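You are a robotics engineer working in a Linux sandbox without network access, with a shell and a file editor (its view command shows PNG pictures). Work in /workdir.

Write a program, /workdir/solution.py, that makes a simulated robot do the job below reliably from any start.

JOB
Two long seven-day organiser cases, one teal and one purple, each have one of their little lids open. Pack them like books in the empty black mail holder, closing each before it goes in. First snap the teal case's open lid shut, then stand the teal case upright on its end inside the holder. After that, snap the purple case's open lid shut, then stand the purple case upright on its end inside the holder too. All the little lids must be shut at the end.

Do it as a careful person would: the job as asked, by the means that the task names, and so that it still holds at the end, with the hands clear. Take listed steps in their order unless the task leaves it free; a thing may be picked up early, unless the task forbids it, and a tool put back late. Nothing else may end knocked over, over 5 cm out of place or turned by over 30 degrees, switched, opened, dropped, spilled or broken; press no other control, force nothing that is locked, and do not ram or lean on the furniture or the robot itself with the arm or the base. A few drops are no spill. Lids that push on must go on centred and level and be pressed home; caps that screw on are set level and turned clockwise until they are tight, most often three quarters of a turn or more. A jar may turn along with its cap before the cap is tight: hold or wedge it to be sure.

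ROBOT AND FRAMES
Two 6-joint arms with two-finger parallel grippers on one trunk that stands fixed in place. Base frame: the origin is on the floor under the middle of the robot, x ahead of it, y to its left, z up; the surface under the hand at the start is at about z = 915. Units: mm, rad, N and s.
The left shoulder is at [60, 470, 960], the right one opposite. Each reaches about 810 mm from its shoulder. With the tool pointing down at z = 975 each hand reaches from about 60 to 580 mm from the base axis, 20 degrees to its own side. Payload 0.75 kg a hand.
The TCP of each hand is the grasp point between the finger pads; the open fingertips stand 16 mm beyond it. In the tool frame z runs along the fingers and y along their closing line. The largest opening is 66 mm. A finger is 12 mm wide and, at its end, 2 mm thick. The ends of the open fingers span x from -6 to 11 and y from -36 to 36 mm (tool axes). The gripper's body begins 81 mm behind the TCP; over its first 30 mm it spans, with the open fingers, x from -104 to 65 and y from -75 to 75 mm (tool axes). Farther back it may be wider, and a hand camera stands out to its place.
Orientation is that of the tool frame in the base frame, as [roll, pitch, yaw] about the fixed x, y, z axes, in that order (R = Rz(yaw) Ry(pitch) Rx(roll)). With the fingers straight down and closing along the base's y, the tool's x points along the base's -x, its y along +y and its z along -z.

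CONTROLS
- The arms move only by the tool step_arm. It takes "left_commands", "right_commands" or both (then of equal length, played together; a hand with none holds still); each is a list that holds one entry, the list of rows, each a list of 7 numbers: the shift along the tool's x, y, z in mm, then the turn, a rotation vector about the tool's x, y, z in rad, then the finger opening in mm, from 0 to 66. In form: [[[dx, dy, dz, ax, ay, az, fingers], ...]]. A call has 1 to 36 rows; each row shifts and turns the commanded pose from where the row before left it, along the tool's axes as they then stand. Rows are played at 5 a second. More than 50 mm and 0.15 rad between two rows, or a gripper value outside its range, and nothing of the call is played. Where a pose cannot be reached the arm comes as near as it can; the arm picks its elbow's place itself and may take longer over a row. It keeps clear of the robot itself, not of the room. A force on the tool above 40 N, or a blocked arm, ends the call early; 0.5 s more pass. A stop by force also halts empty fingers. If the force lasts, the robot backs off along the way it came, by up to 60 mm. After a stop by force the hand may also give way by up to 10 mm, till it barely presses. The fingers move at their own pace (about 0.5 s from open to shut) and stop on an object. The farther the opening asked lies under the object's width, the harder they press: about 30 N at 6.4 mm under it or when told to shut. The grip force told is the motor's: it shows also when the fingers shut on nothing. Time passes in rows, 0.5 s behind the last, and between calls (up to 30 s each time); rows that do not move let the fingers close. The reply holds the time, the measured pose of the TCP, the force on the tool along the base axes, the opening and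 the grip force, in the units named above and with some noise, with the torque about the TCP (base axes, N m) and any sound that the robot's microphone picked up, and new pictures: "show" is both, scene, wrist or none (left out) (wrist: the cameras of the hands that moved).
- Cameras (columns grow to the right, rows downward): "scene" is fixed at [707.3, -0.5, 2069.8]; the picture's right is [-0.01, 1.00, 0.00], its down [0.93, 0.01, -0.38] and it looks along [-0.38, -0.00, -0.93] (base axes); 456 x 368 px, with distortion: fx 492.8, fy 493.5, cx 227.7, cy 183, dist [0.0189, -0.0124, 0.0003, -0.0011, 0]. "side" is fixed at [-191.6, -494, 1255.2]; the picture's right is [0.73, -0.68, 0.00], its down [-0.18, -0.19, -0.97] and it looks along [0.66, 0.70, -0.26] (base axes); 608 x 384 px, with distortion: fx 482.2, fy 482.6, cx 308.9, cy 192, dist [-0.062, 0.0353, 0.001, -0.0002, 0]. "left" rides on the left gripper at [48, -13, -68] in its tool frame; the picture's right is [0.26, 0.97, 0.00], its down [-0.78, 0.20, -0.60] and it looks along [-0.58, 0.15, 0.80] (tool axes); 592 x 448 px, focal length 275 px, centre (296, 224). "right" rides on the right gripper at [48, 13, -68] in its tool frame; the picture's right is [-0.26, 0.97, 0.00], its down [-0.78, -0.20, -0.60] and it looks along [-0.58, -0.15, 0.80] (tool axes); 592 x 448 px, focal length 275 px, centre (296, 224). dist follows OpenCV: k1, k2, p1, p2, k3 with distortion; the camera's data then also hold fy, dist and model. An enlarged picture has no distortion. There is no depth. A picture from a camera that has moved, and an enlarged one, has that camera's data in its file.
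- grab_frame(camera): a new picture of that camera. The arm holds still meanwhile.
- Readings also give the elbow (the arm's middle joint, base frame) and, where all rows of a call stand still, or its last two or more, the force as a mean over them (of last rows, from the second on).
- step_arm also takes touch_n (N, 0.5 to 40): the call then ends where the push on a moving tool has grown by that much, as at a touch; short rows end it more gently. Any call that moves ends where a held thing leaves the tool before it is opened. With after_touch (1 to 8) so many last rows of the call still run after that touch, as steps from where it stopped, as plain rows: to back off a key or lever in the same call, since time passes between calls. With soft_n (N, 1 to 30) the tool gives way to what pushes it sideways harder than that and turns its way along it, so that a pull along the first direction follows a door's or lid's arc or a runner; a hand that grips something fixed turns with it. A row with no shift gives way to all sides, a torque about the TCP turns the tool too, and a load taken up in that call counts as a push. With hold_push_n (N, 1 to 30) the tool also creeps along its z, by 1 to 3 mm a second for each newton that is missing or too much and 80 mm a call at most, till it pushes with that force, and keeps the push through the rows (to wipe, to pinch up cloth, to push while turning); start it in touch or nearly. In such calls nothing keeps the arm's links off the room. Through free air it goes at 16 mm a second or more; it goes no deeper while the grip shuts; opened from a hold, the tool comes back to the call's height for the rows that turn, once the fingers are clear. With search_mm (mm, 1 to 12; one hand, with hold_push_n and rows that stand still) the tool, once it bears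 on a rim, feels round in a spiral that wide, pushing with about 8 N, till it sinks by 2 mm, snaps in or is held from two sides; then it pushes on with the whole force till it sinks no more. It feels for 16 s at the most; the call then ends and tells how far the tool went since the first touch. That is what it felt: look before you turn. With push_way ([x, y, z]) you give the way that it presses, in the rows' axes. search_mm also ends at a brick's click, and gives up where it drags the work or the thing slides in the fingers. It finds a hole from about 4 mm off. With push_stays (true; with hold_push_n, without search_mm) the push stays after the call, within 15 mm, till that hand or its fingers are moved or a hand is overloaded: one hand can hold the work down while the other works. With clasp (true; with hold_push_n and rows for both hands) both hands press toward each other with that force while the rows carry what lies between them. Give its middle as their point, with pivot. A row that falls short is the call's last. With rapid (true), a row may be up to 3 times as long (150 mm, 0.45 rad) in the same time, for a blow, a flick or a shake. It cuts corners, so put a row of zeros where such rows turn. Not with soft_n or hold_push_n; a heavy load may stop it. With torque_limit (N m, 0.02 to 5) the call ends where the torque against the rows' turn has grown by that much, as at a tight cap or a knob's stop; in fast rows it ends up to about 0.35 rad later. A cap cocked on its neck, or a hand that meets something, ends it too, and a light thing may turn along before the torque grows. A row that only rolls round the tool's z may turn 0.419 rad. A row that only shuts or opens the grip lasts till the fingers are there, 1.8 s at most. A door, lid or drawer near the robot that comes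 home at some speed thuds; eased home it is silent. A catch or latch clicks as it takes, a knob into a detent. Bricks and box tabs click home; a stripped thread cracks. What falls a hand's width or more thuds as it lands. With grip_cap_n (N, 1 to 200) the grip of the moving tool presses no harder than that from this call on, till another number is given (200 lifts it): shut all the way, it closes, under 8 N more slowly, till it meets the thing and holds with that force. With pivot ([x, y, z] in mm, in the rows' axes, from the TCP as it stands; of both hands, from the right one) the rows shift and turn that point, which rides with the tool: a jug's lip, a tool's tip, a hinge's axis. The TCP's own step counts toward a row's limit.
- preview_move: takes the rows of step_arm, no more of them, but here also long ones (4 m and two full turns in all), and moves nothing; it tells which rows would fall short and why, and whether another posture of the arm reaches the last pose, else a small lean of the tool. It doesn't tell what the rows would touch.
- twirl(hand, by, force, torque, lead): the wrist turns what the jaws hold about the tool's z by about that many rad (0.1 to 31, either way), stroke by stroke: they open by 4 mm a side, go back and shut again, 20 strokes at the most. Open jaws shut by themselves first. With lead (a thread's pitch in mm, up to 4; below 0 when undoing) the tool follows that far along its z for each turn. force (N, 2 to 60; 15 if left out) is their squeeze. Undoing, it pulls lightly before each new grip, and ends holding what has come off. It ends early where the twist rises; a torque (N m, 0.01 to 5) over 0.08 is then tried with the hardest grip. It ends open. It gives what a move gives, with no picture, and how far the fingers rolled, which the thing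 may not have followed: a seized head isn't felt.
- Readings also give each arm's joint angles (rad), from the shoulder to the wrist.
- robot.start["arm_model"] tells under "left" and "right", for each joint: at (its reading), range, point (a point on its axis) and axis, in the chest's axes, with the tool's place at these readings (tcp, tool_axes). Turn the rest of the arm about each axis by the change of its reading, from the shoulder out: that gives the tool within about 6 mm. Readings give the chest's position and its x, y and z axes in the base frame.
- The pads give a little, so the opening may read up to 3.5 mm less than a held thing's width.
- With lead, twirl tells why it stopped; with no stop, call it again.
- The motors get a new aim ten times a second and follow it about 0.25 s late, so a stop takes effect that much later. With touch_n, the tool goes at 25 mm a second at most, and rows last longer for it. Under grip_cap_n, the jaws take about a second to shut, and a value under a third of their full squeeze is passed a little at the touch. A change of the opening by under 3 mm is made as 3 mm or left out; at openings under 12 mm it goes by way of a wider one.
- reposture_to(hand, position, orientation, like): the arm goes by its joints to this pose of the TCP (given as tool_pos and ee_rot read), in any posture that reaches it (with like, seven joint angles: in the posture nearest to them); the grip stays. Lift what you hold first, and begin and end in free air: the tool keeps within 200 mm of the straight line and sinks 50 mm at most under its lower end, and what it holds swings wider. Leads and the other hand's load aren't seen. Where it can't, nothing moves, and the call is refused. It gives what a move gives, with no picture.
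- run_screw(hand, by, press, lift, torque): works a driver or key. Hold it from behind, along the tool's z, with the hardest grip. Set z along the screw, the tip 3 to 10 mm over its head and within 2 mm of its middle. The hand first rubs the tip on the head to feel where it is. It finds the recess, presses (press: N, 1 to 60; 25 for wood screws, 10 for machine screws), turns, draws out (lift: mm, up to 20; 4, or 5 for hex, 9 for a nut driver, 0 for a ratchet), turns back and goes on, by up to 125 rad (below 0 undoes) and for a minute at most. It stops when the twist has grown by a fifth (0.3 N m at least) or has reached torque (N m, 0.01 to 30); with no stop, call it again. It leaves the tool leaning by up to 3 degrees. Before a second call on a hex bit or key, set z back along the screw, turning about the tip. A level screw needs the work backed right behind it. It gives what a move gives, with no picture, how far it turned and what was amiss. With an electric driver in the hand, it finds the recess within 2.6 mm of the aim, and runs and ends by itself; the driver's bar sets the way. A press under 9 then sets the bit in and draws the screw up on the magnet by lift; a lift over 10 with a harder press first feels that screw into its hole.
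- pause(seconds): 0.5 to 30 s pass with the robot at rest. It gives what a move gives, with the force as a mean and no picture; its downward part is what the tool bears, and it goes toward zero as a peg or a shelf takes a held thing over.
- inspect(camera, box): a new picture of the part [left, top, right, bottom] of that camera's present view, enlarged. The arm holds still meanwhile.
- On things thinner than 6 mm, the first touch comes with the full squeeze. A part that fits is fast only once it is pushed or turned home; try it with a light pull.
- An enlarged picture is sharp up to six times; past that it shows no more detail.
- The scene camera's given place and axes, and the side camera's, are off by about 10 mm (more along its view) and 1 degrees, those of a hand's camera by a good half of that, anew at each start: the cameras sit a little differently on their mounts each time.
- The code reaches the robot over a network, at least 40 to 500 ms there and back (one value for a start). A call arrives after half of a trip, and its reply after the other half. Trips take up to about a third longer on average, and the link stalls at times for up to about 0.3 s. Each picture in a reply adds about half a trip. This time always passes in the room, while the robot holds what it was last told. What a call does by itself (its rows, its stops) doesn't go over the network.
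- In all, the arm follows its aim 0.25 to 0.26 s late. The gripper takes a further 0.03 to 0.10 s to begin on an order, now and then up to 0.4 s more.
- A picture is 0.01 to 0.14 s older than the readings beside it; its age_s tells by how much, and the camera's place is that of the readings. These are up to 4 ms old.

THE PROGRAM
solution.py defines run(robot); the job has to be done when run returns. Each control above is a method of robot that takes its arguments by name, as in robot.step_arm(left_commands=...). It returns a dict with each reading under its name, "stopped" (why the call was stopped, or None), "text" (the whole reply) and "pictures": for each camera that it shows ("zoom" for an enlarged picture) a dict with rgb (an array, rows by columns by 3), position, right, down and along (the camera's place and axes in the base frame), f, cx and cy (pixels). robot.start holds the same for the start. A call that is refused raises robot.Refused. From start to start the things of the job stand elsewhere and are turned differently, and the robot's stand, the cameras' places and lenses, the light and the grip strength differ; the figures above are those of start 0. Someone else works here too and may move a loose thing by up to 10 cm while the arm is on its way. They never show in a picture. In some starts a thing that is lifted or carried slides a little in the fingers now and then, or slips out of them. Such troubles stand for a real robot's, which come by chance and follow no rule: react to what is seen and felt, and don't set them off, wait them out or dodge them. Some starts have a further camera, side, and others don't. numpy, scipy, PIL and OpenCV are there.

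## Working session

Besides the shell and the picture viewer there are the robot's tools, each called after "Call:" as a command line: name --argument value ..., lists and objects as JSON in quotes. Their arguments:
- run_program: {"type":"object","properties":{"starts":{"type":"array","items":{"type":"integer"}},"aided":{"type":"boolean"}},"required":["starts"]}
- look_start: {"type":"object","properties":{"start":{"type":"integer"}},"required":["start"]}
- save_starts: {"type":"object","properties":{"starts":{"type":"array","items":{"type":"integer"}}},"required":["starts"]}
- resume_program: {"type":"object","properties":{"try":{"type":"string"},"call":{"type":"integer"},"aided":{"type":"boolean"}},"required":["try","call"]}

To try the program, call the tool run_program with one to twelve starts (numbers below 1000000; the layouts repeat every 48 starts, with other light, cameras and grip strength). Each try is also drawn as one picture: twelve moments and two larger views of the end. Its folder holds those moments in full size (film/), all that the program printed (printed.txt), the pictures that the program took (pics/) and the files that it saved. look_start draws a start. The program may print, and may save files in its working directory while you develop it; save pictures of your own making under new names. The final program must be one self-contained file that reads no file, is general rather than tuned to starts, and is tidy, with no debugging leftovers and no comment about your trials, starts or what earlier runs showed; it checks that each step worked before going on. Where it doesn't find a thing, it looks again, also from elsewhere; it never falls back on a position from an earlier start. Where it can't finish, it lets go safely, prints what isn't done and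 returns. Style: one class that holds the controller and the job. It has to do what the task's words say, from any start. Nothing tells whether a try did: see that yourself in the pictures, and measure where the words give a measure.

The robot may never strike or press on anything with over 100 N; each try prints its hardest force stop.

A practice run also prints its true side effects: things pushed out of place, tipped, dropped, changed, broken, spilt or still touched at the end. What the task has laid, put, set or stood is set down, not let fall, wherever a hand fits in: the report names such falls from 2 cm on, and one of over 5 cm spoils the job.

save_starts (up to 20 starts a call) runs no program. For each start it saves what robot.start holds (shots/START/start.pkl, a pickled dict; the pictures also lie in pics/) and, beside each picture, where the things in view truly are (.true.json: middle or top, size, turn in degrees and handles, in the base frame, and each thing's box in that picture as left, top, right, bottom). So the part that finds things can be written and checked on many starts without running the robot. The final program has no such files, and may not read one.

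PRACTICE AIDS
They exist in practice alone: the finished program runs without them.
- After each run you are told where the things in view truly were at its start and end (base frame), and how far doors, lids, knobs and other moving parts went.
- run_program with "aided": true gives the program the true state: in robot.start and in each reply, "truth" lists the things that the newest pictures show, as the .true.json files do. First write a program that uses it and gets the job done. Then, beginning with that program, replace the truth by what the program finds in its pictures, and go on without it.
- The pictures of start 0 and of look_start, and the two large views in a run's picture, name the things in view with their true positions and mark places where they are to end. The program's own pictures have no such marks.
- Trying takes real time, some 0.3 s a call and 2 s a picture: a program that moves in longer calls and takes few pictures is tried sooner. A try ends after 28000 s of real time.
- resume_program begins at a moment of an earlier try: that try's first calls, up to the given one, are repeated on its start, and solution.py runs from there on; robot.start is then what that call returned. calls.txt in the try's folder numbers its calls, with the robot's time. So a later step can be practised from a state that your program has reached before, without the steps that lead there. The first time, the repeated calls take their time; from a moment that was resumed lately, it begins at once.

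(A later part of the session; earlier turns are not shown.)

```bash
cd /workdir; sed -n 1,330p src/job.py
```

```text
# ---------------------------------------------------------------- the job

class Packer:
    """Drives the robot through the job. A step that doesn't go as planned raises RuntimeError."""

    def __init__(self, robot):
        self.robot, self.now = robot, robot.start
        views = {name: make_view(picture) for name, picture in robot.start["pictures"].items()}
        self.cameras = {name: views[name] for name in ("scene", "side") if name in views}
        self.belief = blank_belief()
        for name, view in self.cameras.items():
            assume(self.belief, name, view.T, (8, 8, 8, 0.7, 0.7, 0.7))
        self.arms = [Record(side=side, skew=np.eye(4), jacobian=np.zeros((6, 6)), lead=np.zeros(6), avoid=[],
                            opening=WIDE_OPEN, home=None, seen_at=None, trail=[]) for side in SHOULDER]
        for arm in self.arms:
            lens = inv(self.reading(arm)) @ views[arm.side].T
            assume(self.belief, arm.side, np.eye(4), (3, 3, 3, 1.5, 1.5, 4))
            assume(self.belief, arm.side + " lens", lens, (4, 4, 5, 0.4, 0.4, 0.4))
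        self.found = []        # the things whose places are known
        self.displaced = []    # those that the last look found somewhere else
        self.lids = {name: {} for name in ("holder",) + COLOURS}      # the open lids, with their angles
        self.packed = []       # the cases that stand in the holder
        self.held = None       # the case in the fingers: its colour, the arm, the grasp and the plan
        self.corner = None     # where the holder first stood, once it has been moved
        self.slots = None      # the places along the holder for the first case, with their costs
        self.aim = None        # the pose that a hand last went for
        self.shunned = []      # such poses that led to a setback
        self.clicks = 0
        self.unsure = True     # whether everything has to be looked at before the next step
        self.update(robot.start)

    # ------------------------------------------------------------ where things are

    def update(self, reply):
        """Take in a reply's readings."""
        self.now = reply
        for arm in self.arms:
            before, arm.jacobian = arm.jacobian, tool_jacobian(arm.side, self.joints(arm))
            carry_over(self.belief, arm.side, arm.jacobian - before)
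        self.believe(self.belief)

    def reading(self, arm):
        R = Rotation.from_euler("xyz", self.now[arm.side + "_ee_rot"]).as_matrix()
        return pose(R, self.now[arm.side + "_tool_pos"])

    def joints(self, arm):
        return np.delete(self.now[arm.side + "_joint angles"], 2)

    def width(self, arm):
        return self.now[arm.side + "_width"]

    def hand(self, arm):
        return self.reading(arm) @ arm.skew

    def reading_for(self, arm, T):
        """What the readings will be when the real hand is at T."""
        q = joints_for(arm, T)
        change = tool_jacobian(arm.side, q) - arm.jacobian if np.isfinite(q).all() else np.zeros((6, 6))
        return T @ inv(nudge(arm.skew, change @ self.belief.offsets[arm.side + " joints"]))

    def other(self, arm):
        return self.arms[arm is self.arms[0]]

    def chain(self, name):
        if self.held and name == self.held.colour:
            return [self.reading(self.held.arm), self.held.arm.side, name, inv(self.held.grasp)]
        return ["holder", name] if name in self.packed else [name]

    def where(self, name):
        return chained(self.belief, self.chain(name))

    def from_holder(self, colour):
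        return inv(self.where("holder")) @ self.where(colour)

    def grasp(self):
        """The hand in the held case's frame."""
        return inv(self.where(self.held.colour)) @ self.hand(self.held.arm)

    def shape(self, name):
        T = self.where(name)
        return holder_solid(T) if name == "holder" else case_solid(T, self.lids[name])

    def world(self, without=None):
        """The obstacles, as planning needs them."""
        H = self.where("holder")
        room = H if self.corner is None else self.corner
        cases = [colour for colour in COLOURS if colour != without and colour in self.found]
        return Record(H=H, room=room, holder=holder_solid(H), fixed=moved(room, KEEP_OUT) + ROBOT_STAND,
                      counter=box((*COUNTER_FROM, -400), (*COUNTER_TO, 0), room), shunned=self.shunned,
                      standing=[b for colour in cases if colour in self.packed for b in self.shape(colour)],
                      lying=[b for colour in cases if colour not in self.packed for b in self.shape(colour)])

    # ------------------------------------------------------------ looking

    def believe(self, belief):
        self.belief = belief
        for arm in self.arms:
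            arm.skew = belief.pose[arm.side]

    def wide_shots(self, margin, boxes=()):
        """The fixed cameras' pictures, enlarged round the boxes and the things found, with the cameras' chains."""
        corners = np.array(list(product((-1, 1), repeat=3)))
        boxes = [*boxes] + [b for name in self.found for b in self.shape(name)]
        points = np.vstack([apply(T, corners * half) for T, half in boxes])
        shots = []
        for camera, whole in self.cameras.items():
            X = apply(inv(self.belief.pose[camera]), points)
            u, rim = project(whole, X), margin * whole.K[0, 0] / X[:, 2].mean()
            half = min(((np.ptp(u, axis=0) + 2 * rim) / whole.size).max(), 1) * whole.size / 2
            middle = np.clip((u.min(0) + u.max(0)) / 2, half, whole.size - half)
            part = np.r_[middle - half, middle + half].round().astype(int).tolist()
            view = make_view(self.robot.inspect(camera=camera, box=part)["pictures"]["zoom"])
            shots.append((view, [camera, inv(whole.T) @ view.T]))
        return shots

    def whole_shots(self):
        return [(make_view(self.robot.grab_frame(camera=camera)["pictures"][camera]), [camera])
                for camera in self.cameras]

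    def hand_shot(self, arm):
        view = make_view(self.robot.grab_frame(camera=arm.side)["pictures"][arm.side])
        return view, [self.reading(arm), arm.side, arm.side + " lens"]

    def sights(self, shots, name):
        balls = [arm_balls(arm.side, self.joints(arm), self.width(arm), arm.skew) for arm in self.arms]
        centres, radii = map(np.concatenate, zip(*balls))
        others = [b for other in self.found if other != name for b in self.shape(other)]
        sights = []
        for view, eye in shots:
            T = chained(self.belief, eye)
            screens = others + [self.world().counter] * bool(T[2, 3] < COUNTER_Z + 10)
            sights.append(Record(name=name, lids=self.lids[name], view=view, eye=eye, thing=self.chain(name),
                                 depth=depth_map(view, T, centres, radii, screens)))
        return sights

    def finger_sight(self, arm, shot):
        view, eye = shot
        return Record(name="fingers", opening=self.width(arm), view=view, eye=eye, thing=eye[:2],
                      depth=np.full(view.im.shape[:2], 1e4, np.float32))

    def calibrate(self, arm):
        """Find out how the hand's camera sits on its mount, from its view of the fingers."""
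        sights = []
        for opening in (35, WIDE_OPEN):
            self.grip(arm, opening)
            sights.append(self.finger_sight(arm, self.hand_shot(arm)))
        self.believe(adjusted(self.belief, sights, (8, 5, 3)))

    def find_holder(self, shots):
        """Search for the holder, among the poses that leave the cases on the counter."""
        cases = [self.where(colour)[:, 3] for colour in COLOURS if colour in self.found]
        sights = self.sights(shots, "holder")
        T = poses_on_counter(self.belief, sights, [np.eye(4)], cases[-1] if cases else AHEAD, 450)
        astray = sum(~on_counter((inv(T) @ case)[:, :2], (0, 0, 0, 70)) for case in cases) + np.zeros(len(T))
        best = identify(self.belief, sights, best_fits(self.belief, sights, T[astray == astray.min()], 5), 30 * LEVEL)
        if best.score < 15:
            raise RuntimeError("the holder is not to be seen")
        self.believe(best.belief)
        self.found = [name for name in self.found if name != "holder"] + ["holder"]

    def case_fits(self, sights, here):
        """The best fits of a case, last known to be 'here', among ever less likely kinds of poses."""
        def fit(T, free, spread):
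            return identify(self.belief, sights, best_fits(self.belief, sights, T, 3, free), spread)

        def lying(rests):
            return poses_on_counter(self.belief, sights, rests, AHEAD, 500)

        H = self.where("holder")
        if "holder" in self.found and is_inside(inv(H) @ here):
            yield identify(self.belief, sights, [here], 3 * ANYHOW)
        yield fit(lying(RESTS[:1]), LEVEL, 30 * LEVEL)
        if "holder" in self.found:
            yield fit(H @ poses_in_holder(), ANYHOW, 6 * ANYHOW)
            yield fit(lying(RESTS[1:]), LEVEL, 10 * LEVEL + ANYHOW)
            yield fit(lying(propped_rests()), ANYHOW, 6 * ANYHOW)

    def find_case(self, colour, shots):
        """Search for a case and note whether it stands in the holder; whether it was found."""
        here, best = self.where(colour), Record(score=-15, share=0)
        self.found, self.packed = ([name for name in names if name != colour] for names in (self.found, self.packed))
        assume(self.belief, colour, here, ANYHOW)
        for fit in self.case_fits(self.sights(shots, colour), here):
            if fit.score > best.score + 20:
                best = fit
            if best.share > 0.75:
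                break
        if best.score < 5:
            return False
        self.believe(best.belief)
        self.found.append(colour)
        self.lids[colour] = {**dict.fromkeys(self.lids[colour], AJAR), **best.lids}
        if "holder" in self.found and is_packed(self.from_holder(colour)) and not self.lids[colour]:
            self.note_packed(colour)
        return True

    def note_packed(self, colour):
        assume(self.belief, colour, self.from_holder(colour), (4, 4, 2, 3, 3, 3))
        self.packed.append(colour)

    def seek(self, colour):
        """Search for a case with a hand's camera as well, over the counter and over the holder."""
        for spot in apply(self.world().room, (60, -170, 0)), apply(self.where("holder"), (0, 0, RIM)):
            plan = safest([plan_overlook(arm, self.belief.pose[arm.side + " lens"], spot, self.world())
                           for arm in self.arms])
            self.reach(plan.arm, plan.pose)
            self.look(plan.arm)
            found = self.find_case(colour, self.whole_shots() + [self.hand_shot(plan.arm)])
            self.park(plan.arm)
            if found:
                return
        raise RuntimeError(f"{title(colour)} is not to be seen")

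    def has_moved(self, name, shots):
        """Whether a thing on the counter is now better seen somewhere else; if so, it is believed to be there."""
        sights, here = self.sights(shots, name), self.where(name)
        near = poses_on_counter(self.belief, sights, [rest_of(here)], here[:2, 3], 140)
        places = best_fits(self.belief, sights, near, 2)
        fits, way = fit_at(self.belief, sights, np.array([here, places[0]])), twist(here, places[0])
        if fits[1] < fits[0] + 0.05 or np.linalg.norm(way[:2]) < 9 and abs(np.sin(way[5])) < 0.07:
            return False
        best = identify(self.belief, sights, places, 10 * LEVEL)
        if best.score < max(identify(self.belief, sights, [here], 2 * LEVEL).score, 0) + 40:
            return False
        self.believe(best.belief)
        far = size_of(twist(here, self.where(name))) > 12
        if far and name == "holder" and self.corner is None:
            self.corner = here
        return far

    def has_slid(self, sights, belief):
        """Whether the held case is better seen somewhere else in the fingers than that belief has it."""
        if share_seen(belief, sights) > 0.7:
            return False
        colour, slip = self.held.colour, self.belief.pose[self.held.colour]
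        places = [slip, *best_fits(self.belief, sights, poses_in_hand(slip), 2, ANYHOW)]
        best = identify(self.belief, sights, places, 6 * ANYHOW)
        if best.score < support(belief, sights) + 25:
            return False
        assume(self.belief, colour, best.belief.pose[colour], 2 * ANYHOW)
        return True

    def look(self, arm, wide=True):
        """Bring the belief up to date with a hand's camera and, if wide, the fixed ones; each thing's sights."""
        if arm.seen_at is None:
            self.calibrate(arm)
        close, shots = self.hand_shot(arm), self.wide_shots(70) if wide else []
        loose = [name for name in self.found if self.chain(name) == [name]]
        self.displaced = [name for name in loose if wide and self.has_moved(name, shots)]
        for name in loose:
            loosen(self.belief, name, LEVEL)
        way = 0 if arm.seen_at is None else min(np.linalg.norm(self.joints(arm) - arm.seen_at), 1)
        loosen(self.belief, arm.side, np.repeat([1 + 2 * way, 0.7 + way], 3))
        arm.seen_at = self.joints(arm)
        if self.held:
            loosen(self.belief, self.held.colour, (3, 1, 3, 2, 4, 2))
        seen = {name: self.sights(shots + [close], name) for name in self.found}
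        sights, fingers = sum(seen.values(), []), [] if self.held else [self.finger_sight(arm, close)]
        belief = adjusted(self.belief, sights + fingers)
        if self.held and self.has_slid(seen[self.held.colour], belief):
            belief = adjusted(self.belief, sights)
        sound = [sight for sight in sights if share_seen(belief, [sight]) > 0.25]
        self.believe(belief if len(sound) == len(sights) else adjusted(self.belief, sound + fingers))
        return seen

    def confirm(self, sights):
        """Make sure that the last look saw a thing where it is believed to be, and found nothing moved."""
        if self.displaced:
            self.aim = None
            raise RuntimeError(f"{title(self.displaced[0])} has been moved")
        if max(support(self.belief, [sight]) for sight in sights) < 10:
            raise RuntimeError(f"{title(sights[0].name)} is not seen where it should be")

    def first_look(self):
        """Find the things roughly, before an arm moves far; if the holder is hidden, draw the hands back a little."""
        shots = self.whole_shots()
        for colour in COLOURS:
            self.find_case(colour, shots)
        try:
            self.find_holder(self.wide_shots(300) if self.found else shots)
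        except RuntimeError:
            for arm in self.arms:
                self.play(arm, np.array([shift(-30, 0, 20) @ self.hand(arm)]), 6)
                arm.trail.clear()
            raise

    def survey(self):
        """Move both arms out of the way and find everything afresh."""
        if "holder" not in self.found:
            self.first_look()
        for arm in self.arms:
            self.park(arm)
        shots = self.wide_shots(50, [box(*WORK_AREA, self.world().room)])
        if self.arms[0].avoid:
            self.has_moved("holder", shots)
        else:
            self.find_holder(shots)
        for arm in self.arms:
            arm.avoid = arm_solid(self.other(arm).side, self.other(arm).home)
        for colour in [colour for colour in COLOURS if not self.find_case(colour, shots)]:
            self.seek(colour)

    # ------------------------------------------------------------ moving

    def waypoints(self, arm, poses):
        """The commands that take the hand through the poses: a joint that turns back gets a lead on its friction."""
        q, start = inverse(arm.side, self.reading(arm)), arm.lead
        for T in poses:
            goal = inverse(arm.side, T)
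            if np.isfinite(goal - q).all():
                most, before = slack(arm.side, goal), arm.lead
                arm.lead = np.clip(before + 6 * (goal - q), -most, most)
                if np.abs(arm.lead - before).max() > 0.005:
                    yield forward(arm.side, q + arm.lead - start)[0]
                T = forward(arm.side, goal + arm.lead - start)[0]
            yield T
            q = goal

    def play(self, arm, poses, step=12, **options):
        """Move the hand through the given poses, at most 'step' mm a row."""
        here, rows, goals = self.reading(arm), [], [self.reading_for(arm, T) for T in poses]
        for goal in goals if options else self.waypoints(arm, goals):
            d = twist(here, goal)
            count = int(max(np.linalg.norm(d[:3]), 280 * np.linalg.norm(d[3:])) / step) + 1
            for T in nudge(here, d * np.arange(1, count + 1)[:, None] / count):
                rows.append([*twist(np.eye(4), inv(here) @ T).tolist(), float(arm.opening)])
                here = T
        arm.trail.append(self.hand(arm))
```

```bash
cd /workdir; sed -n 330,640p src/job.py
```

```text
        arm.trail.append(self.hand(arm))
        for first in range(0, len(rows), 36):
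            self.update(self.robot.step_arm(**{arm.side + "_commands": [rows[first:first + 36]]}, **options))
            self.clicks += "heard" in self.now and "click" in str(self.now["heard"])
            if options or self.now["stopped"]:
                arm.lead = slack(arm.side, self.joints(arm)) * (0, 1, 0, 0, 0, 0)
            if self.held and self.width(self.held.arm) < 15:
                colour, self.held, self.aim = self.held.colour, None, None
                self.found.remove(colour)
                raise RuntimeError(f"{title(colour)} has slipped out of the fingers")
            if self.now["stopped"]:
                raise RuntimeError(f"the {arm.side} arm has met something")
            if "out of reach" in self.now["text"] and size_of(twist(self.hand(arm), poses[-1])) > 20:
                raise RuntimeError(f"the {arm.side} arm fell short")

    def move(self, arm, T, within=2.0, step=12):
        """Move the hand straight to T, and make up for what the soft joints fall short."""
        for attempt in range(8):
            self.play(arm, np.array([T, T]), step)
            if size_of(twist(self.hand(arm), T)) < within + max(attempt - 2, 0):
                return
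        raise RuntimeError(f"the {arm.side} hand is held up")

    def grip(self, arm, opening):
        arm.opening = opening
        self.play(arm, np.array([self.hand(arm)] * 2))

    def press(self, arm, force, over=None):
        """Let the hand sink till it presses with that force; meanwhile it goes to, or stays, over the given pose."""
        here = self.hand(arm)
        T = here if over is None else shift(z=here[2, 3] - over[2, 3]) @ over
        self.play(arm, np.array([T] * 8), 4, hold_push_n=force, push_way=(-here[2, :3]).tolist())

    def travel(self, arm, goal):
        """Take the arm to a posture, round all obstacles."""
        held = self.held if self.held and self.held.arm is arm else None
        load, world = held and inv(self.grasp()), self.world(held and held.colour)
        mover = Record(**{**vars(arm), "avoid": arm_solid(self.other(arm).side, self.joints(self.other(arm)))})
        way = plan_travel(mover, self.joints(arm), goal, load, world) if leeway(goal) > -0.02 else None
        if way is None:
            raise RuntimeError(f"there is no clear way for the {arm.side} arm")
        for a, b in zip(way, way[1:]):
            q = joint_line(a, b, 25 if held else 32)
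            for part in np.array_split(q, len(q) // 12 + 1):
                self.play(arm, forward(arm.side, part)[0] @ mover.skew, 40)
                arm.trail.clear()

    def reach(self, arm, T):
        self.park(self.other(arm))
        self.aim = T
        self.travel(arm, joints_for(arm, T))
        self.move(arm, T, 4)

    def back_off(self, arm):
        """Lift shut fingers off whatever they touch; take others back the way they came out of free air."""
        trail, shut = np.array(arm.trail[::-1]), self.width(arm) < 15
        try:
            if shut:
                self.move(arm, shift(z=55) @ self.hand(arm), 15)
            if not self.held:
                self.grip(arm, WIDE_OPEN)
            if not shut:
                self.play(arm, trail, 8)
        finally:
            arm.trail.clear()

    def park(self, arm):
        if arm.home is None:
            eyes = [self.belief.pose[camera][:3, 3] for camera in self.cameras]
            arm.home = resting_posture(arm, self.joints(arm), eyes, self.world())
        if np.abs(self.joints(arm) - arm.home).max() > 0.15:
            self.travel(arm, arm.home)

    # ------------------------------------------------------------ the steps

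    def stroke(self, colour, plan):
        """Lead the shut fingers, by sight, along a stroke's path till they hover where they are to press."""
        arm = plan.arm
        self.reach(arm, self.where(colour) @ plan.path[0])
        self.confirm(self.look(arm)[colour])
        self.grip(arm, 0)
        self.move(arm, self.where(colour) @ plan.path[0], 3)
        self.move(arm, self.where(colour) @ plan.path[1], 3)
        self.look(arm, wide=False)
        self.move(arm, self.where(colour) @ plan.path[1])
        self.play(arm, self.where(colour) @ plan.path[2:], 5)
        self.move(arm, self.where(colour) @ plan.path[-1], step=5)

    def lift_off(self, colour, plan):
        """End a stroke: lift the fingers off the case, open them and look at it; its sights."""
        arm = plan.arm
        self.move(arm, shift(z=30) @ self.hand(arm), 8)
        self.move(arm, self.where(colour) @ plan.path[0], 10)
        self.grip(arm, WIDE_OPEN)
        arm.trail.clear()
        loosen(self.belief, colour, 6 * LEVEL)
        return self.look(arm)[colour]

    def drag(self, colour, plan):
        """Draw a case along the counter with the fingertips on its lids."""
        self.stroke(colour, plan)
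        start = self.where(colour)
        self.press(plan.arm, 7, start @ plan.path[-1])
        for _ in range(2):
            self.press(plan.arm, 7, shift(*plan.way) @ start @ plan.path[-1])
        assume(self.belief, colour, shift(*plan.way) @ start, 3 * LEVEL)
        self.lift_off(colour, plan)
        if size_of(twist(shift(*plan.way) @ start, self.where(colour))) > 0.6 * np.linalg.norm(plan.way):
            raise RuntimeError(f"{title(colour)} has not followed the fingers")

    def shut_lid(self, colour):
        """Sweep an open lid forward with the fingertips and press it, harder and harder, till it clicks."""
        plan = plan_closing(self.arms, self.where(colour), self.lids[colour], self.world(colour))
        if plan.risk > TOO_RISKY:
            raise RuntimeError(f"the open lid of {title(colour)} is out of reach")
        arm, lids, clicks = plan.arm, self.lids[colour], self.clicks
        lid = min(lids)
        try:
            self.stroke(colour, plan)
            lids[lid] = AJAR
            loosen(self.belief, colour, 2 * LEVEL)
            self.look(arm, wide=False)
            spot = self.where(colour) @ plan.path[-1]
            self.move(arm, spot, 1.5, 5)
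            for force in (8, 12, 16, 20, 24, 27, 30):
                if self.clicks == clicks:
                    self.press(arm, force, spot)
        finally:
            if self.clicks > clicks:
                del lids[lid]
        sights = self.lift_off(colour, plan)
        if lid in lids and support(self.belief, with_lids(sights, {})) > support(self.belief, sights) + 20:
            del lids[lid]
        lids.update(read_lids(self.belief, sights, (20, 45, 70)))
        if lid in lids:
            raise RuntimeError(f"the lid of {title(colour)} has not snapped shut")

    def take(self, colour):
        """Pick a case up, in the grasp that suits its way into the holder."""
        world, K = self.world(colour), self.where(colour)
        if not self.packed and self.slots is None:
            self.slots = slot_costs(self.arms, world)
        slots = dict.fromkeys(SLOTS, 0) if self.packed else self.slots
        faces = range(4) if is_inside(self.from_holder(colour)) and not self.lids[colour] else [face_up(K)]
        plan = safest([Record(**vars(plan_standing(self.arms, face, K, slots, world)), face=face) for face in faces])
        if plan.risk > TOO_RISKY:
            raise RuntimeError(f"there is no safe grasp on {title(colour)}")
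        arm, plan.slots, plan.start = plan.arm, slots, K
        self.reach(arm, K @ plan.grasp @ shift(z=-55))
        self.confirm(self.look(arm)[colour])
        self.move(arm, self.where(colour) @ plan.grasp @ shift(z=-40))
        self.confirm(self.look(arm, wide=False)[colour])
        self.move(arm, self.where(colour) @ plan.grasp @ shift(z=-34), 1.5)
        self.move(arm, self.where(colour) @ plan.grasp, step=6)
        self.grip(arm, 0)
        if not 20 < self.width(arm) < 58:
            raise RuntimeError(f"the fingers have missed {title(colour)}")
        grasp = inv(self.where(colour)) @ self.hand(arm)
        grasp = grasp @ shift(y=(inv(grasp) @ plan.grasp)[1, 3])      # the fingers have centred the case
        self.held = Record(colour=colour, arm=arm, grasp=grasp, plan=plan)
        assume(self.belief, colour, np.eye(4), (2, 1.5, 2, 3, 3, 3))
        arm.trail = [pick_path(self.hand(arm))[-1]]
        self.move(arm, arm.trail[0], 8, 8)
        arm.trail.clear()
        self.confirm(self.look(arm)[colour])

    def steer(self, target, within):
        """Bring the held case, by sight, to the pose that target() gives."""
        arm, colour = self.held.arm, self.held.colour
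        for _ in range(4):
            self.move(arm, target() @ self.grasp(), 1.5, 8)
            self.confirm(self.look(arm)[colour])
            miss = size_of(twist(self.where(colour), target()))
            if miss < within:
                return
        if miss > 2.5 * within:
            raise RuntimeError(f"{title(colour)} doesn't follow the hand")

    def let_go(self):
        """Set the held case down on what lies just under it, open the fingers and draw them back."""
        arm, colour, start = self.held.arm, self.held.colour, self.hand(self.held.arm)
        for step in range(4):
            before = self.hand(arm)[2, 3]
            self.press(arm, 2, start)
            if step and before - self.hand(arm)[2, 3] < 1.5:
                break
        T = self.where(colour)
        if height_of(T) > FLOOR + 12:
            raise RuntimeError(f"{title(colour)} has not come down")
        self.held = None
        assume(self.belief, colour, T, (4, 4, 2, 2, 2, 3))
        arm.trail = [self.hand(arm) @ shift(z=-50)]
        self.grip(arm, WIDE_OPEN)
        self.move(arm, arm.trail[0], 10, 6)
        arm.trail.clear()

    def lay_down(self, goal):
        """Lay the held case on the counter, at the goal or as near it as its grasp allows."""
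        arm, colour, world = self.held.arm, self.held.colour, self.world(self.held.colour)
        places = lying_places(self.held.plan.face, world)
        risks = pick_table(arm, places, self.grasp()[None], world)[:, 0]
        best = (risks + (np.abs(places - goal)[:, :3] * (10, 10, 10, 0.1)).max((1, 2))).argmin()
        if risks[best] > TOO_RISKY:
            raise RuntimeError(f"there is no place to lay {title(colour)} down")
        self.reach(arm, shift(z=45) @ places[best] @ self.grasp())
        self.confirm(self.look(arm)[colour])
        self.steer(lambda: shift(z=14) @ places[best], 4)
        self.let_go()
        assume(self.belief, colour, places[best], 6 * LEVEL)
        self.confirm(self.look(arm)[colour])

    def way_in(self):
        """The held case's path into the holder, in the holder's frame; None if its grasp allows no safe one."""
        held, world = self.held, self.world(self.held.colour)
        risk, path = placings(held.arm, self.grasp()[None], np.sign(held.plan.path[-1][2, :1]), held.plan.slots, world)
        return inv(world.H) @ path[0] if risk[0] < held.plan.risk + 8 else None

    def stand(self, path):
        """Lower the held case along its path into the holder and leave it standing there."""
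        arm, colour = self.held.arm, self.held.colour
        self.reach(arm, self.where("holder") @ path[0] @ self.grasp())
        seen = self.look(arm)
        self.confirm(seen[colour])
        self.confirm(seen["holder"])
        path = self.way_in()
        if path is None:
            raise RuntimeError(f"{title(colour)} can't go in as it is held")
        if size_of(twist(self.from_holder(colour), path[0])) > 30:
            self.reach(arm, self.where("holder") @ path[0] @ self.grasp())
        for k, within in ((1, 5), (2, None), (3, 5), (4, None), (5, 3)):
            if within:
                self.steer(lambda: self.where("holder") @ path[k], within)
            else:
                self.move(arm, self.where("holder") @ path[k] @ self.grasp(), 3, 8)
        self.let_go()
        self.note_packed(colour)
        self.look(arm)
        self.unsure = True

    def advance(self, colour):
        """Take the next step with a case."""
        if self.held:
            plan = self.held.plan
            path = None if plan.path is None or self.lids[colour] else self.way_in()
            if path is None:
                self.lay_down(plan.start if plan.goal is None else plan.goal)
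            else:
                self.stand(path)
            return
        K = self.where(colour)
        flat = K[2, 2] > 0.99 and height_of(K) < 8
        plan = flat and plan_dragging(self.arms, K, self.lids[colour], self.world(colour))
        if plan:
            self.drag(colour, plan)
        elif self.lids[colour] and K[2, 2] > 0.9:
            self.shut_lid(colour)
        else:
            self.take(colour)

    def attempt(self, step):
        """Take stock if need be, then take a step; whether all went well."""
        self.aim = None
        try:
            if self.unsure:
                for arm in self.arms:
                    if arm.trail:
                        self.back_off(arm)
                if not self.held:
                    self.survey()
                self.unsure = False
            step()
            return True
        except (RuntimeError, self.robot.Refused) as trouble:
            print("setback:", trouble)
            self.shunned += [self.aim] * (self.aim is not None)
            self.unsure = True
            return False

    def unpacked(self):
        return [colour for colour in COLOURS if colour not in self.packed]

    def go_on(self):
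        if self.unpacked():
            self.advance(self.held.colour if self.held else self.unpacked()[0])

    def withdraw(self):
        if self.held:
            self.lay_down(self.held.plan.start)
        for arm in self.arms:
            self.park(arm)

    def run(self):
        setbacks = 0
        for _ in range(MOST_STEPS):
            setbacks += not self.attempt(self.go_on)
            if setbacks > MOST_SETBACKS or not (self.unsure or self.unpacked()):
                break
        for _ in range(3):
            if not self.unpacked() or self.attempt(self.withdraw):
                break
        for colour in self.unpacked():
            if self.lids[colour]:
                print(f"not done: a lid of {title(colour)} is open")
            print(f"not done: {title(colour)} doesn't stand in the holder")


def run(robot):
    Packer(robot).run()
```

```bash
cd /workdir; cat src/vision.py
```

```text
# ---------------------------------------------------------------- pictures

def make_view(picture):
    """A picture, undistorted and white-balanced, with its camera's matrix K and given pose T."""
    K = np.array([[picture["f"], 0, picture["cx"] - 0.5],
                  [0, picture.get("fy", picture["f"]), picture["cy"] - 0.5], [0, 0, 1]])
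    rgb = np.ascontiguousarray(picture["rgb"])
    if picture.get("dist") is not None:
        rgb = cv2.undistort(rgb, K, np.array(picture["dist"], float))
    im = cv2.GaussianBlur(rgb.astype(np.float32), (0, 0), 0.7)
    some = im[::3, ::3].reshape(-1, 3)
    grey = some[(some.mean(1) > 70) & (some.max(1) < 250) & (np.ptp(some, axis=1) < 0.3 * some.mean(1))]
    if len(grey) > 100:
        grey = grey[grey.mean(1) >= np.median(grey.mean(1))]
        im /= np.median(grey / grey.mean(1, keepdims=True), 0)
    R = Rotation.from_matrix(np.c_[picture["right"], picture["down"], picture["along"]]).as_matrix()
    return Record(T=pose(R, picture["position"]), K=K, im=im, size=np.array(im.shape[1::-1]))


def likeness(im, name):
    """How surely, from 0 to 1, pixels have the colour of the thing named."""
    r, g, b = np.moveaxis(im, -1, 0)
    y = (r + g + b) / 3 + 25
    if name == "teal":
        like = ((np.minimum(g, b + 0.05 * y) - r - np.maximum(0, b - g - 0.12 * y)) / y - 0.06) / 0.11
    elif name == "purple":
        like = np.minimum(np.minimum(r + 0.08 * y, b) - g - np.maximum(0, r - b), 4 * (r - g) + 0.1 * y) / y * 10 - 1
    else:
        like = np.log(150 / (np.maximum(np.maximum(r, g), b) + 4)) / 3.2
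    return np.clip(like, 0, 1)


def project(view, X):
    return X[..., :2] / np.maximum(X[..., 2:], 1) * view.K.diagonal()[:2] + view.K[:2, 2]


def rays_through(view, u):
    return np.c_[(u - view.K[:2, 2]) / view.K.diagonal()[:2], np.ones(len(u))]


def sample(im, u):
    """An image's values at the places u (sets, points, 2); zero outside it."""
    parts = np.array_split(np.asarray(u, np.float32), len(u) // 30000 + 1)
    return np.concatenate([cv2.remap(im, part, None, cv2.INTER_LINEAR) for part in parts])


def cast(boxes, origin, rays):
    """For each ray, the first box that it hits (or -1), how far along the ray, and on which axis' face."""
    which, far, axis = np.full(len(rays), -1), np.full(len(rays), np.inf), np.zeros(len(rays), int)
    for i, (T, half) in enumerate(boxes):
        o, d = (origin - T[:3, 3]) @ T[:3, :3], rays @ T[:3, :3]
        d[np.abs(d) < 1e-9] = 1e-9
        entries = (-np.sign(d) * half - o) / d
        entry = entries.max(1)
        hit = (entry < ((np.sign(d) * half - o) / d).min(1)) & (entry > 0) & (entry < far)
        which[hit], far[hit], axis[hit] = i, entry[hit], entries[hit].argmax(1)
    return which, far, axis


def depth_map(view, eye, centres, radii, boxes):
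    """For a camera at 'eye', how near the given balls and boxes are at each pixel, or close beside it."""
    w, h = view.size // 4
    X, depth = apply(inv(eye), centres), np.full((h, w), 1e4, np.float32)
    for i in np.argsort(-X[:, 2]):
        if X[i, 2] > radii[i] + 12:
            u = np.clip(project(view, X[i]) / 4, -1e4, 1e4).round().astype(int).tolist()
            cv2.circle(depth, u, int(radii[i] * view.K[0, 0] / X[i, 2] / 4 + 0.7), X[i, 2], -1)
    rays = rays_through(view, np.c_[tuple(grid(np.arange(h), np.arange(w))[::-1])] * 4 + 1.5)
    depth = np.minimum(depth, cast(moved(inv(eye), boxes), np.zeros(3), rays)[1].reshape(h, w).astype(np.float32))
    return cv2.resize(cv2.erode(depth, np.ones((3, 3))), view.size.tolist(), interpolation=cv2.INTER_NEAREST)


# ---------------------------------------------------------------- matching a thing's shape to a picture
# A sight is one thing in one picture: its name and open lids, the view, the depth of what may hide it,
# and the chains of frames that lead to the camera (eye) and to the thing. M is its pose before the camera.

def edge_points(boxes, step):
    """Points along the boxes' edges, with the edges' directions and the ways that point out of the box."""
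    found = []
    for (T, half), k, s, t in product(boxes, range(3), (-1, 1), (-1, 1)):
        if half[k] >= 2:
            n = max(1, int(2 * half[k] / step))
            out = np.roll([0, s, t], k)
            X = out * half + np.outer((2 * np.arange(n) + 1) / n - 1, np.eye(3)[k] * half)
            found.append(np.c_[apply(T, X), np.tile(np.r_[T[:3, k], T[:3, :3] @ out], (n, 1))])
    return np.split(np.vstack(found), 3, 1)


def mouth_points(step):
    """Like edge_points, round the holder's mouth."""
    x, y = HOLDER_END - WALL, HOLDER_SIDE - WALL
    P, D, out = edge_points([box((-x, -y, RIM), (x, y, RIM))], step)
    return P[out[:, 2] > 0], D[out[:, 2] > 0], out[out[:, 2] > 0] * (1, 1, 0)


def finger_points(opening):
    """Like edge_points, along the fingers' outline as their own camera sees it."""
    lines = [((18.2, 20.7, -30), (8.3, 0.2, 18), (0, 1, 0.3), np.linspace(0.25, 0.96, 20)),
             ((8.3, -0.2, 18), (-1.7, -0.3, 17.8), (0, -1, 1), np.linspace(0.25, 0.8, 6)),
             ((-1.7, -0.3, 17.8), (-17.8, 3.9, -30), (-1, -1, 0), np.linspace(0.04, 0.9, 20))]
    found = []
    for s, (a, b, out, shares) in product((-1, 1), lines if opening > 20 else lines[:1]):
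        way = np.subtract(b, a)
        found += [np.array([a + t * way + (0, opening / 2, 0), way / np.linalg.norm(way), out]) * (1, s, 1)
                  for t in shares]
    return np.swapaxes(found, 0, 1)


def rough_fit(sight, M):
    """How well poses M fill a thing's outline with its colour and leave the surroundings free of it."""
    if sight.name == "holder":
        P, _, out = map(np.vstack, zip(edge_points(holder_solid(), 60), mouth_points(18)))
        margin, gain, least = 7, 4, 0.3
    elif sight.name == "fingers":
        P, _, out = finger_points(sight.opening)
        margin, gain, least = 1.2, 3, 0.05
    else:
        P, _, out = edge_points([box((-CASE_END, -26, 0), (CASE_END, 22, 28))], 22)
        margin, gain, least = 7, 0.7, 0.45
    like, scores = likeness(sight.view.im, sight.name), []
    for part in np.array_split(M, len(M) // 5000 + 1):
        X = apply(part, P - margin * out)
        u = project(sight.view, X)
        inner, outer = sample(like, u), sample(like, project(sight.view, apply(part, P + margin * out)))
        score = np.clip(gain * (inner - outer), -1, 1) + 0.3 * inner + np.minimum(inner / least - 1, 0)
        scores.append((score * (sample(sight.depth, u) > np.maximum(X[..., 2], 1))).mean(1))
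    return np.concatenate(scores)


def seen_edges(sight, M, boxes, P, D):
    """Of edge points P with directions D, those in sight: indices, pixels, normals, what lies on each side."""
    view, X, eye = sight.view, apply(M, P), inv(M)[:3, 3]
    u = project(view, X)
    along = project(view, X + D @ M[:3, :3].T) - u
    length = np.linalg.norm(along, axis=1)
    ok = (X[:, 2] > 15) & (u > 6).all(1) & (u < view.size - 7).all(1) & (length * X[:, 2] > 0.2 * view.K[0, 0])
    i = np.flatnonzero(ok & (sample(sight.depth, u[None])[0] > X[:, 2]))
    i = i[cast(boxes, eye, P[i] - eye)[1] > 1 - 1 / X[i, 2]]
    n = along[i] / length[i, None] @ [[0, 1], [-1, 0]]
    return i, u[i], n, [cast(boxes, eye, rays_through(view, u[i] + s * n) @ M[:3, :3]) for s in (-1.5, 1.5)]


def profiles(view, u, n, reach):
    """The picture along the normals n through the pixels u."""
    steps, along = np.arange(-reach - 5, reach + 6)[:, None], n @ [[0, 1], [-1, 0]]
    places = [np.clip((u + k * along)[:, None] + steps * n[:, None], 0, view.size - 1) for k in (-1.5, 0, 1.5)]
    return sum(sample(view.im, place) for place in places) / 3


def ahead(A, *steps):
    """The mean of profiles A so many pixels farther along."""
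    return sum(np.roll(A, -k, axis=1) for k in steps) / len(steps)


def best_steps(P, u, n, score, fine, least):
    """The match of edge points P: in each profile the best scoring place, refined on the peak of 'fine'."""
    reach, row = score.shape[1] // 2 - 5, np.arange(len(score))
    steps = np.arange(-reach - 5, reach + 6)
    k = (score * np.exp(-0.6 * (steps / reach) ** 2) * (np.abs(steps) <= reach)).argmax(1)
    value, k = score[row, k], np.clip(k, 2, len(steps) - 3)
    k += np.argmax([fine[row, k + j] for j in (-1, 0, 1)], 0) - 1
    a, b, c = (fine[row, k + j] for j in (-1, 0, 1))
    offset = steps[k] + np.clip(0.5 * (a - c) / np.minimum(a - 2 * b + c, -1e-6), -0.5, 0.5)
    return Record(P=P, n=n, u=u + offset[:, None] * n, weight=np.clip(2 * value, 0, 1) * (value > least))


def match_case(sight, M, reach):
    """A case's outline and, once it is nearly in place, the lids' borders and the seams between them."""
    boxes, scale = case_boxes(sight.lids), sight.view.K[0, 0] / max(60, np.linalg.norm(M[:3, 3]))
    P, D, _ = edge_points(boxes, np.clip(6 / scale, 2.5, 6))
    seams = [(LID_PITCH * (i - 2.5), y, 27.8) for i in range(LIDS - 1) if not {i, i + 1} & set(sight.lids)
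             for y in np.linspace(-27, 19, 12)]
    is_seam = np.r_[np.zeros(len(P), bool), np.ones(len(seams), bool)]
    P, D = np.vstack([P] + seams), np.vstack([D] + [(0, 1, 0)] * len(seams))
    i, u, n, (A, B) = seen_edges(sight, M, boxes, P, D)
    a, b = (np.where(which < 0, 0, 1 + which % 2) for which, _, _ in (A, B))    # nothing, body or tab, lid
    n[a < b] *= -1
    in_seam = (np.abs(P[i, 0] % LID_PITCH - 17) < 1.5) & (np.abs(P[i, 0]) < 110) & (P[i, 2] < 29) & (D[i, 1] > 0.9)
    outline = ~in_seam & (a * b == 0) & (a + b > 0)
    border = ~in_seam & (a * b == 2) & (np.where(a < b, B[2], A[2]) == 2)
    keep = outline | (reach <= 8) & (is_seam[i] | border)
    if keep.sum() < 8:
        return None
    i, u, n, outline = i[keep], u[keep], n[keep], outline[keep, None]
    I, seam = profiles(sight.view, u, n, reach), is_seam[i, None]
    C, Y = likeness(I, sight.name), np.log(I.mean(2) + 15)
    slope = np.linalg.norm(ahead(I, 1) - ahead(I, -1), axis=2)
    inner, outer, w = ahead(C, -2, -3), ahead(C, 2, 3), int(np.clip(round(1.3 * scale + 0.5), 2, 4))
    edge = np.maximum(inner - outer, 0) * np.minimum(1, 0.4 + slope / 60) * (1 + slope / 400)
    fall = 2 * np.maximum(ahead(Y, -1) - ahead(Y, 1), 0) * inner * outer
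    dip = 3 * np.maximum(np.minimum(ahead(Y, w), ahead(Y, -w)) - Y, 0) * ahead(C, w) * ahead(C, -w)
    score = np.where(outline, edge, np.where(seam, dip, fall))
    return best_steps(P[i], u, n, score, np.where(seam, -Y, slope), 0.2)


def match_dark(sight, M, reach):
    """The outline of the black fingers, or that of the black holder and of its mouth, which is darker still."""
    if sight.name == "fingers":
        boxes, (P, D, out) = [], finger_points(sight.opening)
        count = len(P)
    else:
        boxes, step = holder_solid(), np.clip(6 * np.linalg.norm(M[:3, 3]) / sight.view.K[0, 0], 3, 8)
        P, D, out = map(np.vstack, zip(mouth_points(step), edge_points(boxes, step)))
        count = len(mouth_points(step)[0])
    i, u, n, (A, B) = seen_edges(sight, M, boxes, P, D)
    outward = ((project(sight.view, apply(M, P[i] + out[i])) - u) * n).sum(1) > 0
    n[np.where(i < count, ~outward, A[0] < 0)] *= -1
    keep = (i < count) != ((A[0] < 0) != (B[0] < 0))
    if keep.sum() < 8:
        return None
    G = profiles(sight.view, u[keep], n[keep], reach).max(2)
    Y, dark = np.log(G + 10), np.clip((120 - np.minimum(ahead(G, -2), ahead(G, -3))) / 40, 0, 1)
    rise = np.maximum(ahead(Y, 1, 2) - ahead(Y, -1, -2), 0) * dark
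    return best_steps(P[i][keep], u[keep], n[keep], rise, ahead(G, 1) - ahead(G, -1), 0.18)


def match(sight, M, reach):
    return (match_case if sight.name in COLOURS else match_dark)(sight, M, reach)


def misses(view, M, found):
    """How many pixels the edges found lie beside those of the thing at M."""
    return ((found.u - project(view, apply(M, found.P))) * found.n).sum(1)


def agreement(sight, M):
    """How many edge points of a thing at M are seen in their place, and how many were looked for."""
    found = match(sight, M, 4)
    if found is None:
        return np.zeros(2)
    return np.array([((np.abs(misses(sight.view, M, found)) < 1.6) & (found.weight > 0)).sum(), len(found.P)])


# ---------------------------------------------------------------- the belief about where everything is
# It holds the poses of the fixed cameras, of each real hand against its reading, of each hand's lens
# and of the things, and each arm's true joint angles less their readings, with the covariance of all errors.

FRAMES = ("scene", "side", "left", "right", "left lens", "right lens", "holder") + COLOURS
OFFSETS = ("left joints", "right joints")
BLOCK = {name: slice(6 * i, 6 * i + 6) for i, name in enumerate(FRAMES + OFFSETS)}
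LEVEL = np.array([1, 1, 0.03, 0.01, 0.01, 0.4])      # the doubt about a thing that lies on the counter
ANYHOW = np.array([1, 1, 0.7, 0.7, 0.7, 0.7])       # and about one that may have turned any way


def loosen(belief, name, spread):
    """Add to the doubt about a frame's shifts (mm) and turns (degrees) along its parent's axes."""
    belief.cov[BLOCK[name], BLOCK[name]] += np.diag((np.asarray(spread) * np.repeat([1, DEG], 3)) ** 2)


def assume(belief, name, T, spread):
    belief.pose[name] = T
    belief.cov[BLOCK[name]] = belief.cov[:, BLOCK[name]] = 0
    loosen(belief, name, spread)


def blank_belief():
    return Record(pose=dict.fromkeys(FRAMES, np.eye(4)), offsets=dict.fromkeys(OFFSETS, np.zeros(6)),
                  cov=np.diag(np.repeat([1, (1.3 * DEG) ** 2], (6 * len(FRAMES), 6 * len(OFFSETS)))))


def copy_of(belief):
    return Record(pose=dict(belief.pose), offsets=dict(belief.offsets), cov=belief.cov.copy())


def carry_over(belief, side, change):
    """Let a hand's error follow its joints' offsets to a posture in which the tool's jacobian differs by 'change'."""
    F = np.eye(len(belief.cov))
    F[BLOCK[side], BLOCK[side + " joints"]] = change
    belief.pose[side] = nudge(belief.pose[side], change @ belief.offsets[side + " joints"])
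    belief.cov = F @ belief.cov @ F.T


def chained(belief, chain):
    """The pose at the end of a chain of given poses and named frames."""
    T = np.eye(4)
    for link in chain:
        T = T @ (belief.pose[link] if isinstance(link, str) else link)
    return T


def relation(belief, sight):
    """A thing's pose before the camera, and how that follows the errors of the frames."""
    to_camera = inv(chained(belief, sight.eye))
    M, J = to_camera @ chained(belief, sight.thing), np.zeros((6, len(belief.cov)))
    for chain, sign in ((sight.thing, 1), (sight.eye, -1)):
        for k, link in enumerate(chain):
            if isinstance(link, str):
                parent = to_camera @ chained(belief, chain[:k])
                R, lever = parent[:3, :3], M[:3, 3] - (parent @ belief.pose[link])[:3, 3]
                J[:, BLOCK[link]] += sign * np.block([[R, np.cross(R.T, lever).T], [0 * R, R]])
    return M, J


def rough_pose(belief, sight):
    """The pose before the camera, among those that the belief allows, that fits the picture best."""
    M, J = relation(belief, sight)
    root, best = np.linalg.cholesky(J @ belief.cov @ J.T + 1e-9 * np.eye(6)), np.zeros(6)
    for scale in (1.3, 0.6, 0.3, 0.15):
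        draws = best + scale * np.vstack([np.zeros(6), np.random.default_rng(int(100 * scale)).normal(size=(500, 6))])
        best = draws[(rough_fit(sight, nudge(M, draws @ root.T)) - 0.002 * (draws ** 2).sum(1)).argmax()]
    return nudge(M, root @ best)


def adjusted(belief, sights, reaches=(14, 8, 5, 3)):
    """The belief that fits both the old one and the sights."""
    new, prior, offset = copy_of(belief), np.linalg.inv(belief.cov), np.zeros(len(belief.cov))
    rough = [sight for sight in sights if sight.name != "holder"]
    for reach in [None] * bool(rough) + list(reaches):
        if reach is None:
            matches = [(sight, match(sight, rough_pose(new, sight), 14)) for sight in rough]
        else:
            matches = [(sight, match(sight, relation(new, sight)[0], reach)) for sight in sights]
        for width in (40, 15, 6, 3) if reach is None else np.maximum(reach / np.array([2, 3, 4]), 0.9):
            A, b = prior.copy(), -prior @ offset
            for sight, found in matches:
                if found is not None:
                    M, J = relation(new, sight)
                    X, r = apply(M, found.P), misses(sight.view, M, found)
                    g = found.n * sight.view.K.diagonal()[:2] / X[:, 2:]
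                    g = np.c_[g, -(g * X[:, :2]).sum(1) / X[:, 2]]
                    J = np.c_[g, np.cross(X - M[:3, 3], g)] @ J
                    weight = found.weight / (1 + (r / width) ** 2) ** 2 / (2 * min(width, 2)) ** 2
                    A, b = A + J.T @ (J * weight[:, None]), b + J.T @ (r * weight)
            offset = offset + np.linalg.solve(A, b)
            new.pose = {name: nudge(belief.pose[name], offset[BLOCK[name]]) for name in FRAMES}
    new.offsets = {name: belief.offsets[name] + offset[BLOCK[name]] for name in OFFSETS}
    new.cov = np.linalg.inv(A)
    return new


def poses_on_counter(belief, sights, rests, around, reach):
    """Poses on the counter, in any of the ways to rest, at the spots where the sights show a thing's colour."""
    steps = np.arange(-reach, reach + 1, 14)
    x, y = grid(around[0] + steps, around[1] + steps)
    spots, likes = np.c_[x, y, 0 * x + COUNTER_Z], np.zeros(len(x))
    for sight in sights:
        X = apply(inv(chained(belief, sight.eye)), spots + (0, 0, RIM if sight.name == "holder" else 20))
        like, u = cv2.dilate(likeness(sight.view.im, sight.name), np.ones((9, 9))), project(sight.view, X)[None]
        likes += np.where(sample(sight.depth, u) > X[:, 2], sample(like, u), 0.5)[0] / len(sights)
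    spots = spots[np.argsort(-likes)[:np.clip((likes > 0.45).sum(), 20, 900 / np.sqrt(len(rests))).astype(int)]]
    spot, yaw, rest = grid(np.arange(len(spots)), np.arange(0, 360, 10) * DEG, np.arange(len(rests)))
    return pose(turn(2, yaw), spots[spot]) @ np.array(rests)[rest]


def propped_rests():
    """The ways in which a case can lie with one end on something."""
    T = (pose(turn(1, np.array([-28, -17, -8, 8, 17, 28]) * DEG))[:, None] @ RESTS).reshape(-1, 4, 4)
    return shift(z=-COUNTER_Z - height_of(T)) @ T


def poses_in_holder():
    """Poses, in the holder's frame, in which a case may stand or lean in it."""
    x, y, across, along, facing, end = np.random.default_rng(0).uniform(-1, 1, (6, 60000))
    R = turn(1, 55 * DEG * along ** 3) @ turn(0, 18 * DEG * across ** 3) @ turn(2, np.pi * facing)
    K = pose(R @ turn(1, np.sign(end) * np.pi / 2), np.c_[90 * x, 25 * y, 0 * x] + CASE_END * R[:, :, 2]) @ shift(z=-13)
    K = shift(z=FLOOR - COUNTER_Z - height_of(K)) @ K
    return K[gaps(apply(K, CASE_POINTS), 0, holder_walls(np.eye(4), 60)) > -4]


def poses_in_hand(slip):
    """Poses to which a case may have slid in the fingers from 'slip'."""
    rng = np.random.default_rng(0)
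    spread = np.array([20, 2, 20, 8 * DEG, 35 * DEG, 8 * DEG]) * rng.uniform(0.1, 1.3, (8000, 1))
    return nudge(slip, spread * rng.normal(size=spread.shape))


def fit_at(belief, sights, T):
    """The rough fit of a thing to its sights for each of the poses T of its frame."""
    trial = Record(pose={**belief.pose, sights[0].name: T})
    return sum(rough_fit(sight, inv(chained(belief, sight.eye)) @ chained(trial, sight.thing)) for sight in sights)


def best_fits(belief, sights, T, count, free=LEVEL):
    """The distinct poses, near those given and changed only in the 'free' ways, that fit the sights best."""
    draws = np.random.default_rng(0).normal(size=(300, 6)) * free * np.repeat([1, DEG], 3)
    scores, places = fit_at(belief, sights, T), []
    for _ in range(count):
        best = T[scores.argmax()]
        alike = np.einsum("nij,ij->n", T[:, :3, :3], best[:3, :3]) > 2.7
        scores[alike & (np.linalg.norm(T[:, :3, 3] - best[:3, 3], axis=1) < 45)] = -np.inf
        for scale in (7, 3):
            near = nudge(best, scale * draws)
            best = near[fit_at(belief, sights, near).argmax()]
        places.append(best)
    return np.array(places)[np.argsort(-fit_at(belief, sights, np.array(places)))]


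def edge_counts(belief, sights):
    return sum(agreement(sight, relation(belief, sight)[0]) for sight in sights)


def support(belief, sights):
    """The edge points seen in their place, less those that are missing."""
    seen, sought = edge_counts(belief, sights)
    return 2 * seen - sought


def share_seen(belief, sights):
    seen, sought = edge_counts(belief, sights)
    return (seen + 2) / (sought + 4)


def with_lids(sights, lids):
    return [Record(**{**vars(sight), "lids": lids}) for sight in sights]


def read_lids(belief, sights, angles=(70,)):
    """The open lids of a case, with their angles, as they fit the sights best."""
    lids, score = {}, support(belief, with_lids(sights, {}))
    while True:
        options = [{**lids, i: angle * DEG} for i in range(LIDS) if i not in lids for angle in angles]
        scores = [support(belief, with_lids(sights, option)) for option in options]
        if max(scores, default=-np.inf) < score + 20:
            return lids
        lids, score = options[int(np.argmax(scores))], max(scores)


def identify(belief, sights, places, spread):
    """Of the places where a thing may be, the one best borne out, with the belief and the open lids there."""
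    name, results = sights[0].name, []
    for T in places:
        guess = copy_of(belief)
        assume(guess, name, T, spread)
        fitted = adjusted(guess, with_lids(sights, {}))
        lids = read_lids(fitted, sights) if name in COLOURS else {}
        seen = with_lids(sights, lids)
        results.append(Record(score=support(fitted, seen), share=share_seen(fitted, seen), belief=fitted, lids=lids))
    return max(results, key=lambda result: result.score)
```

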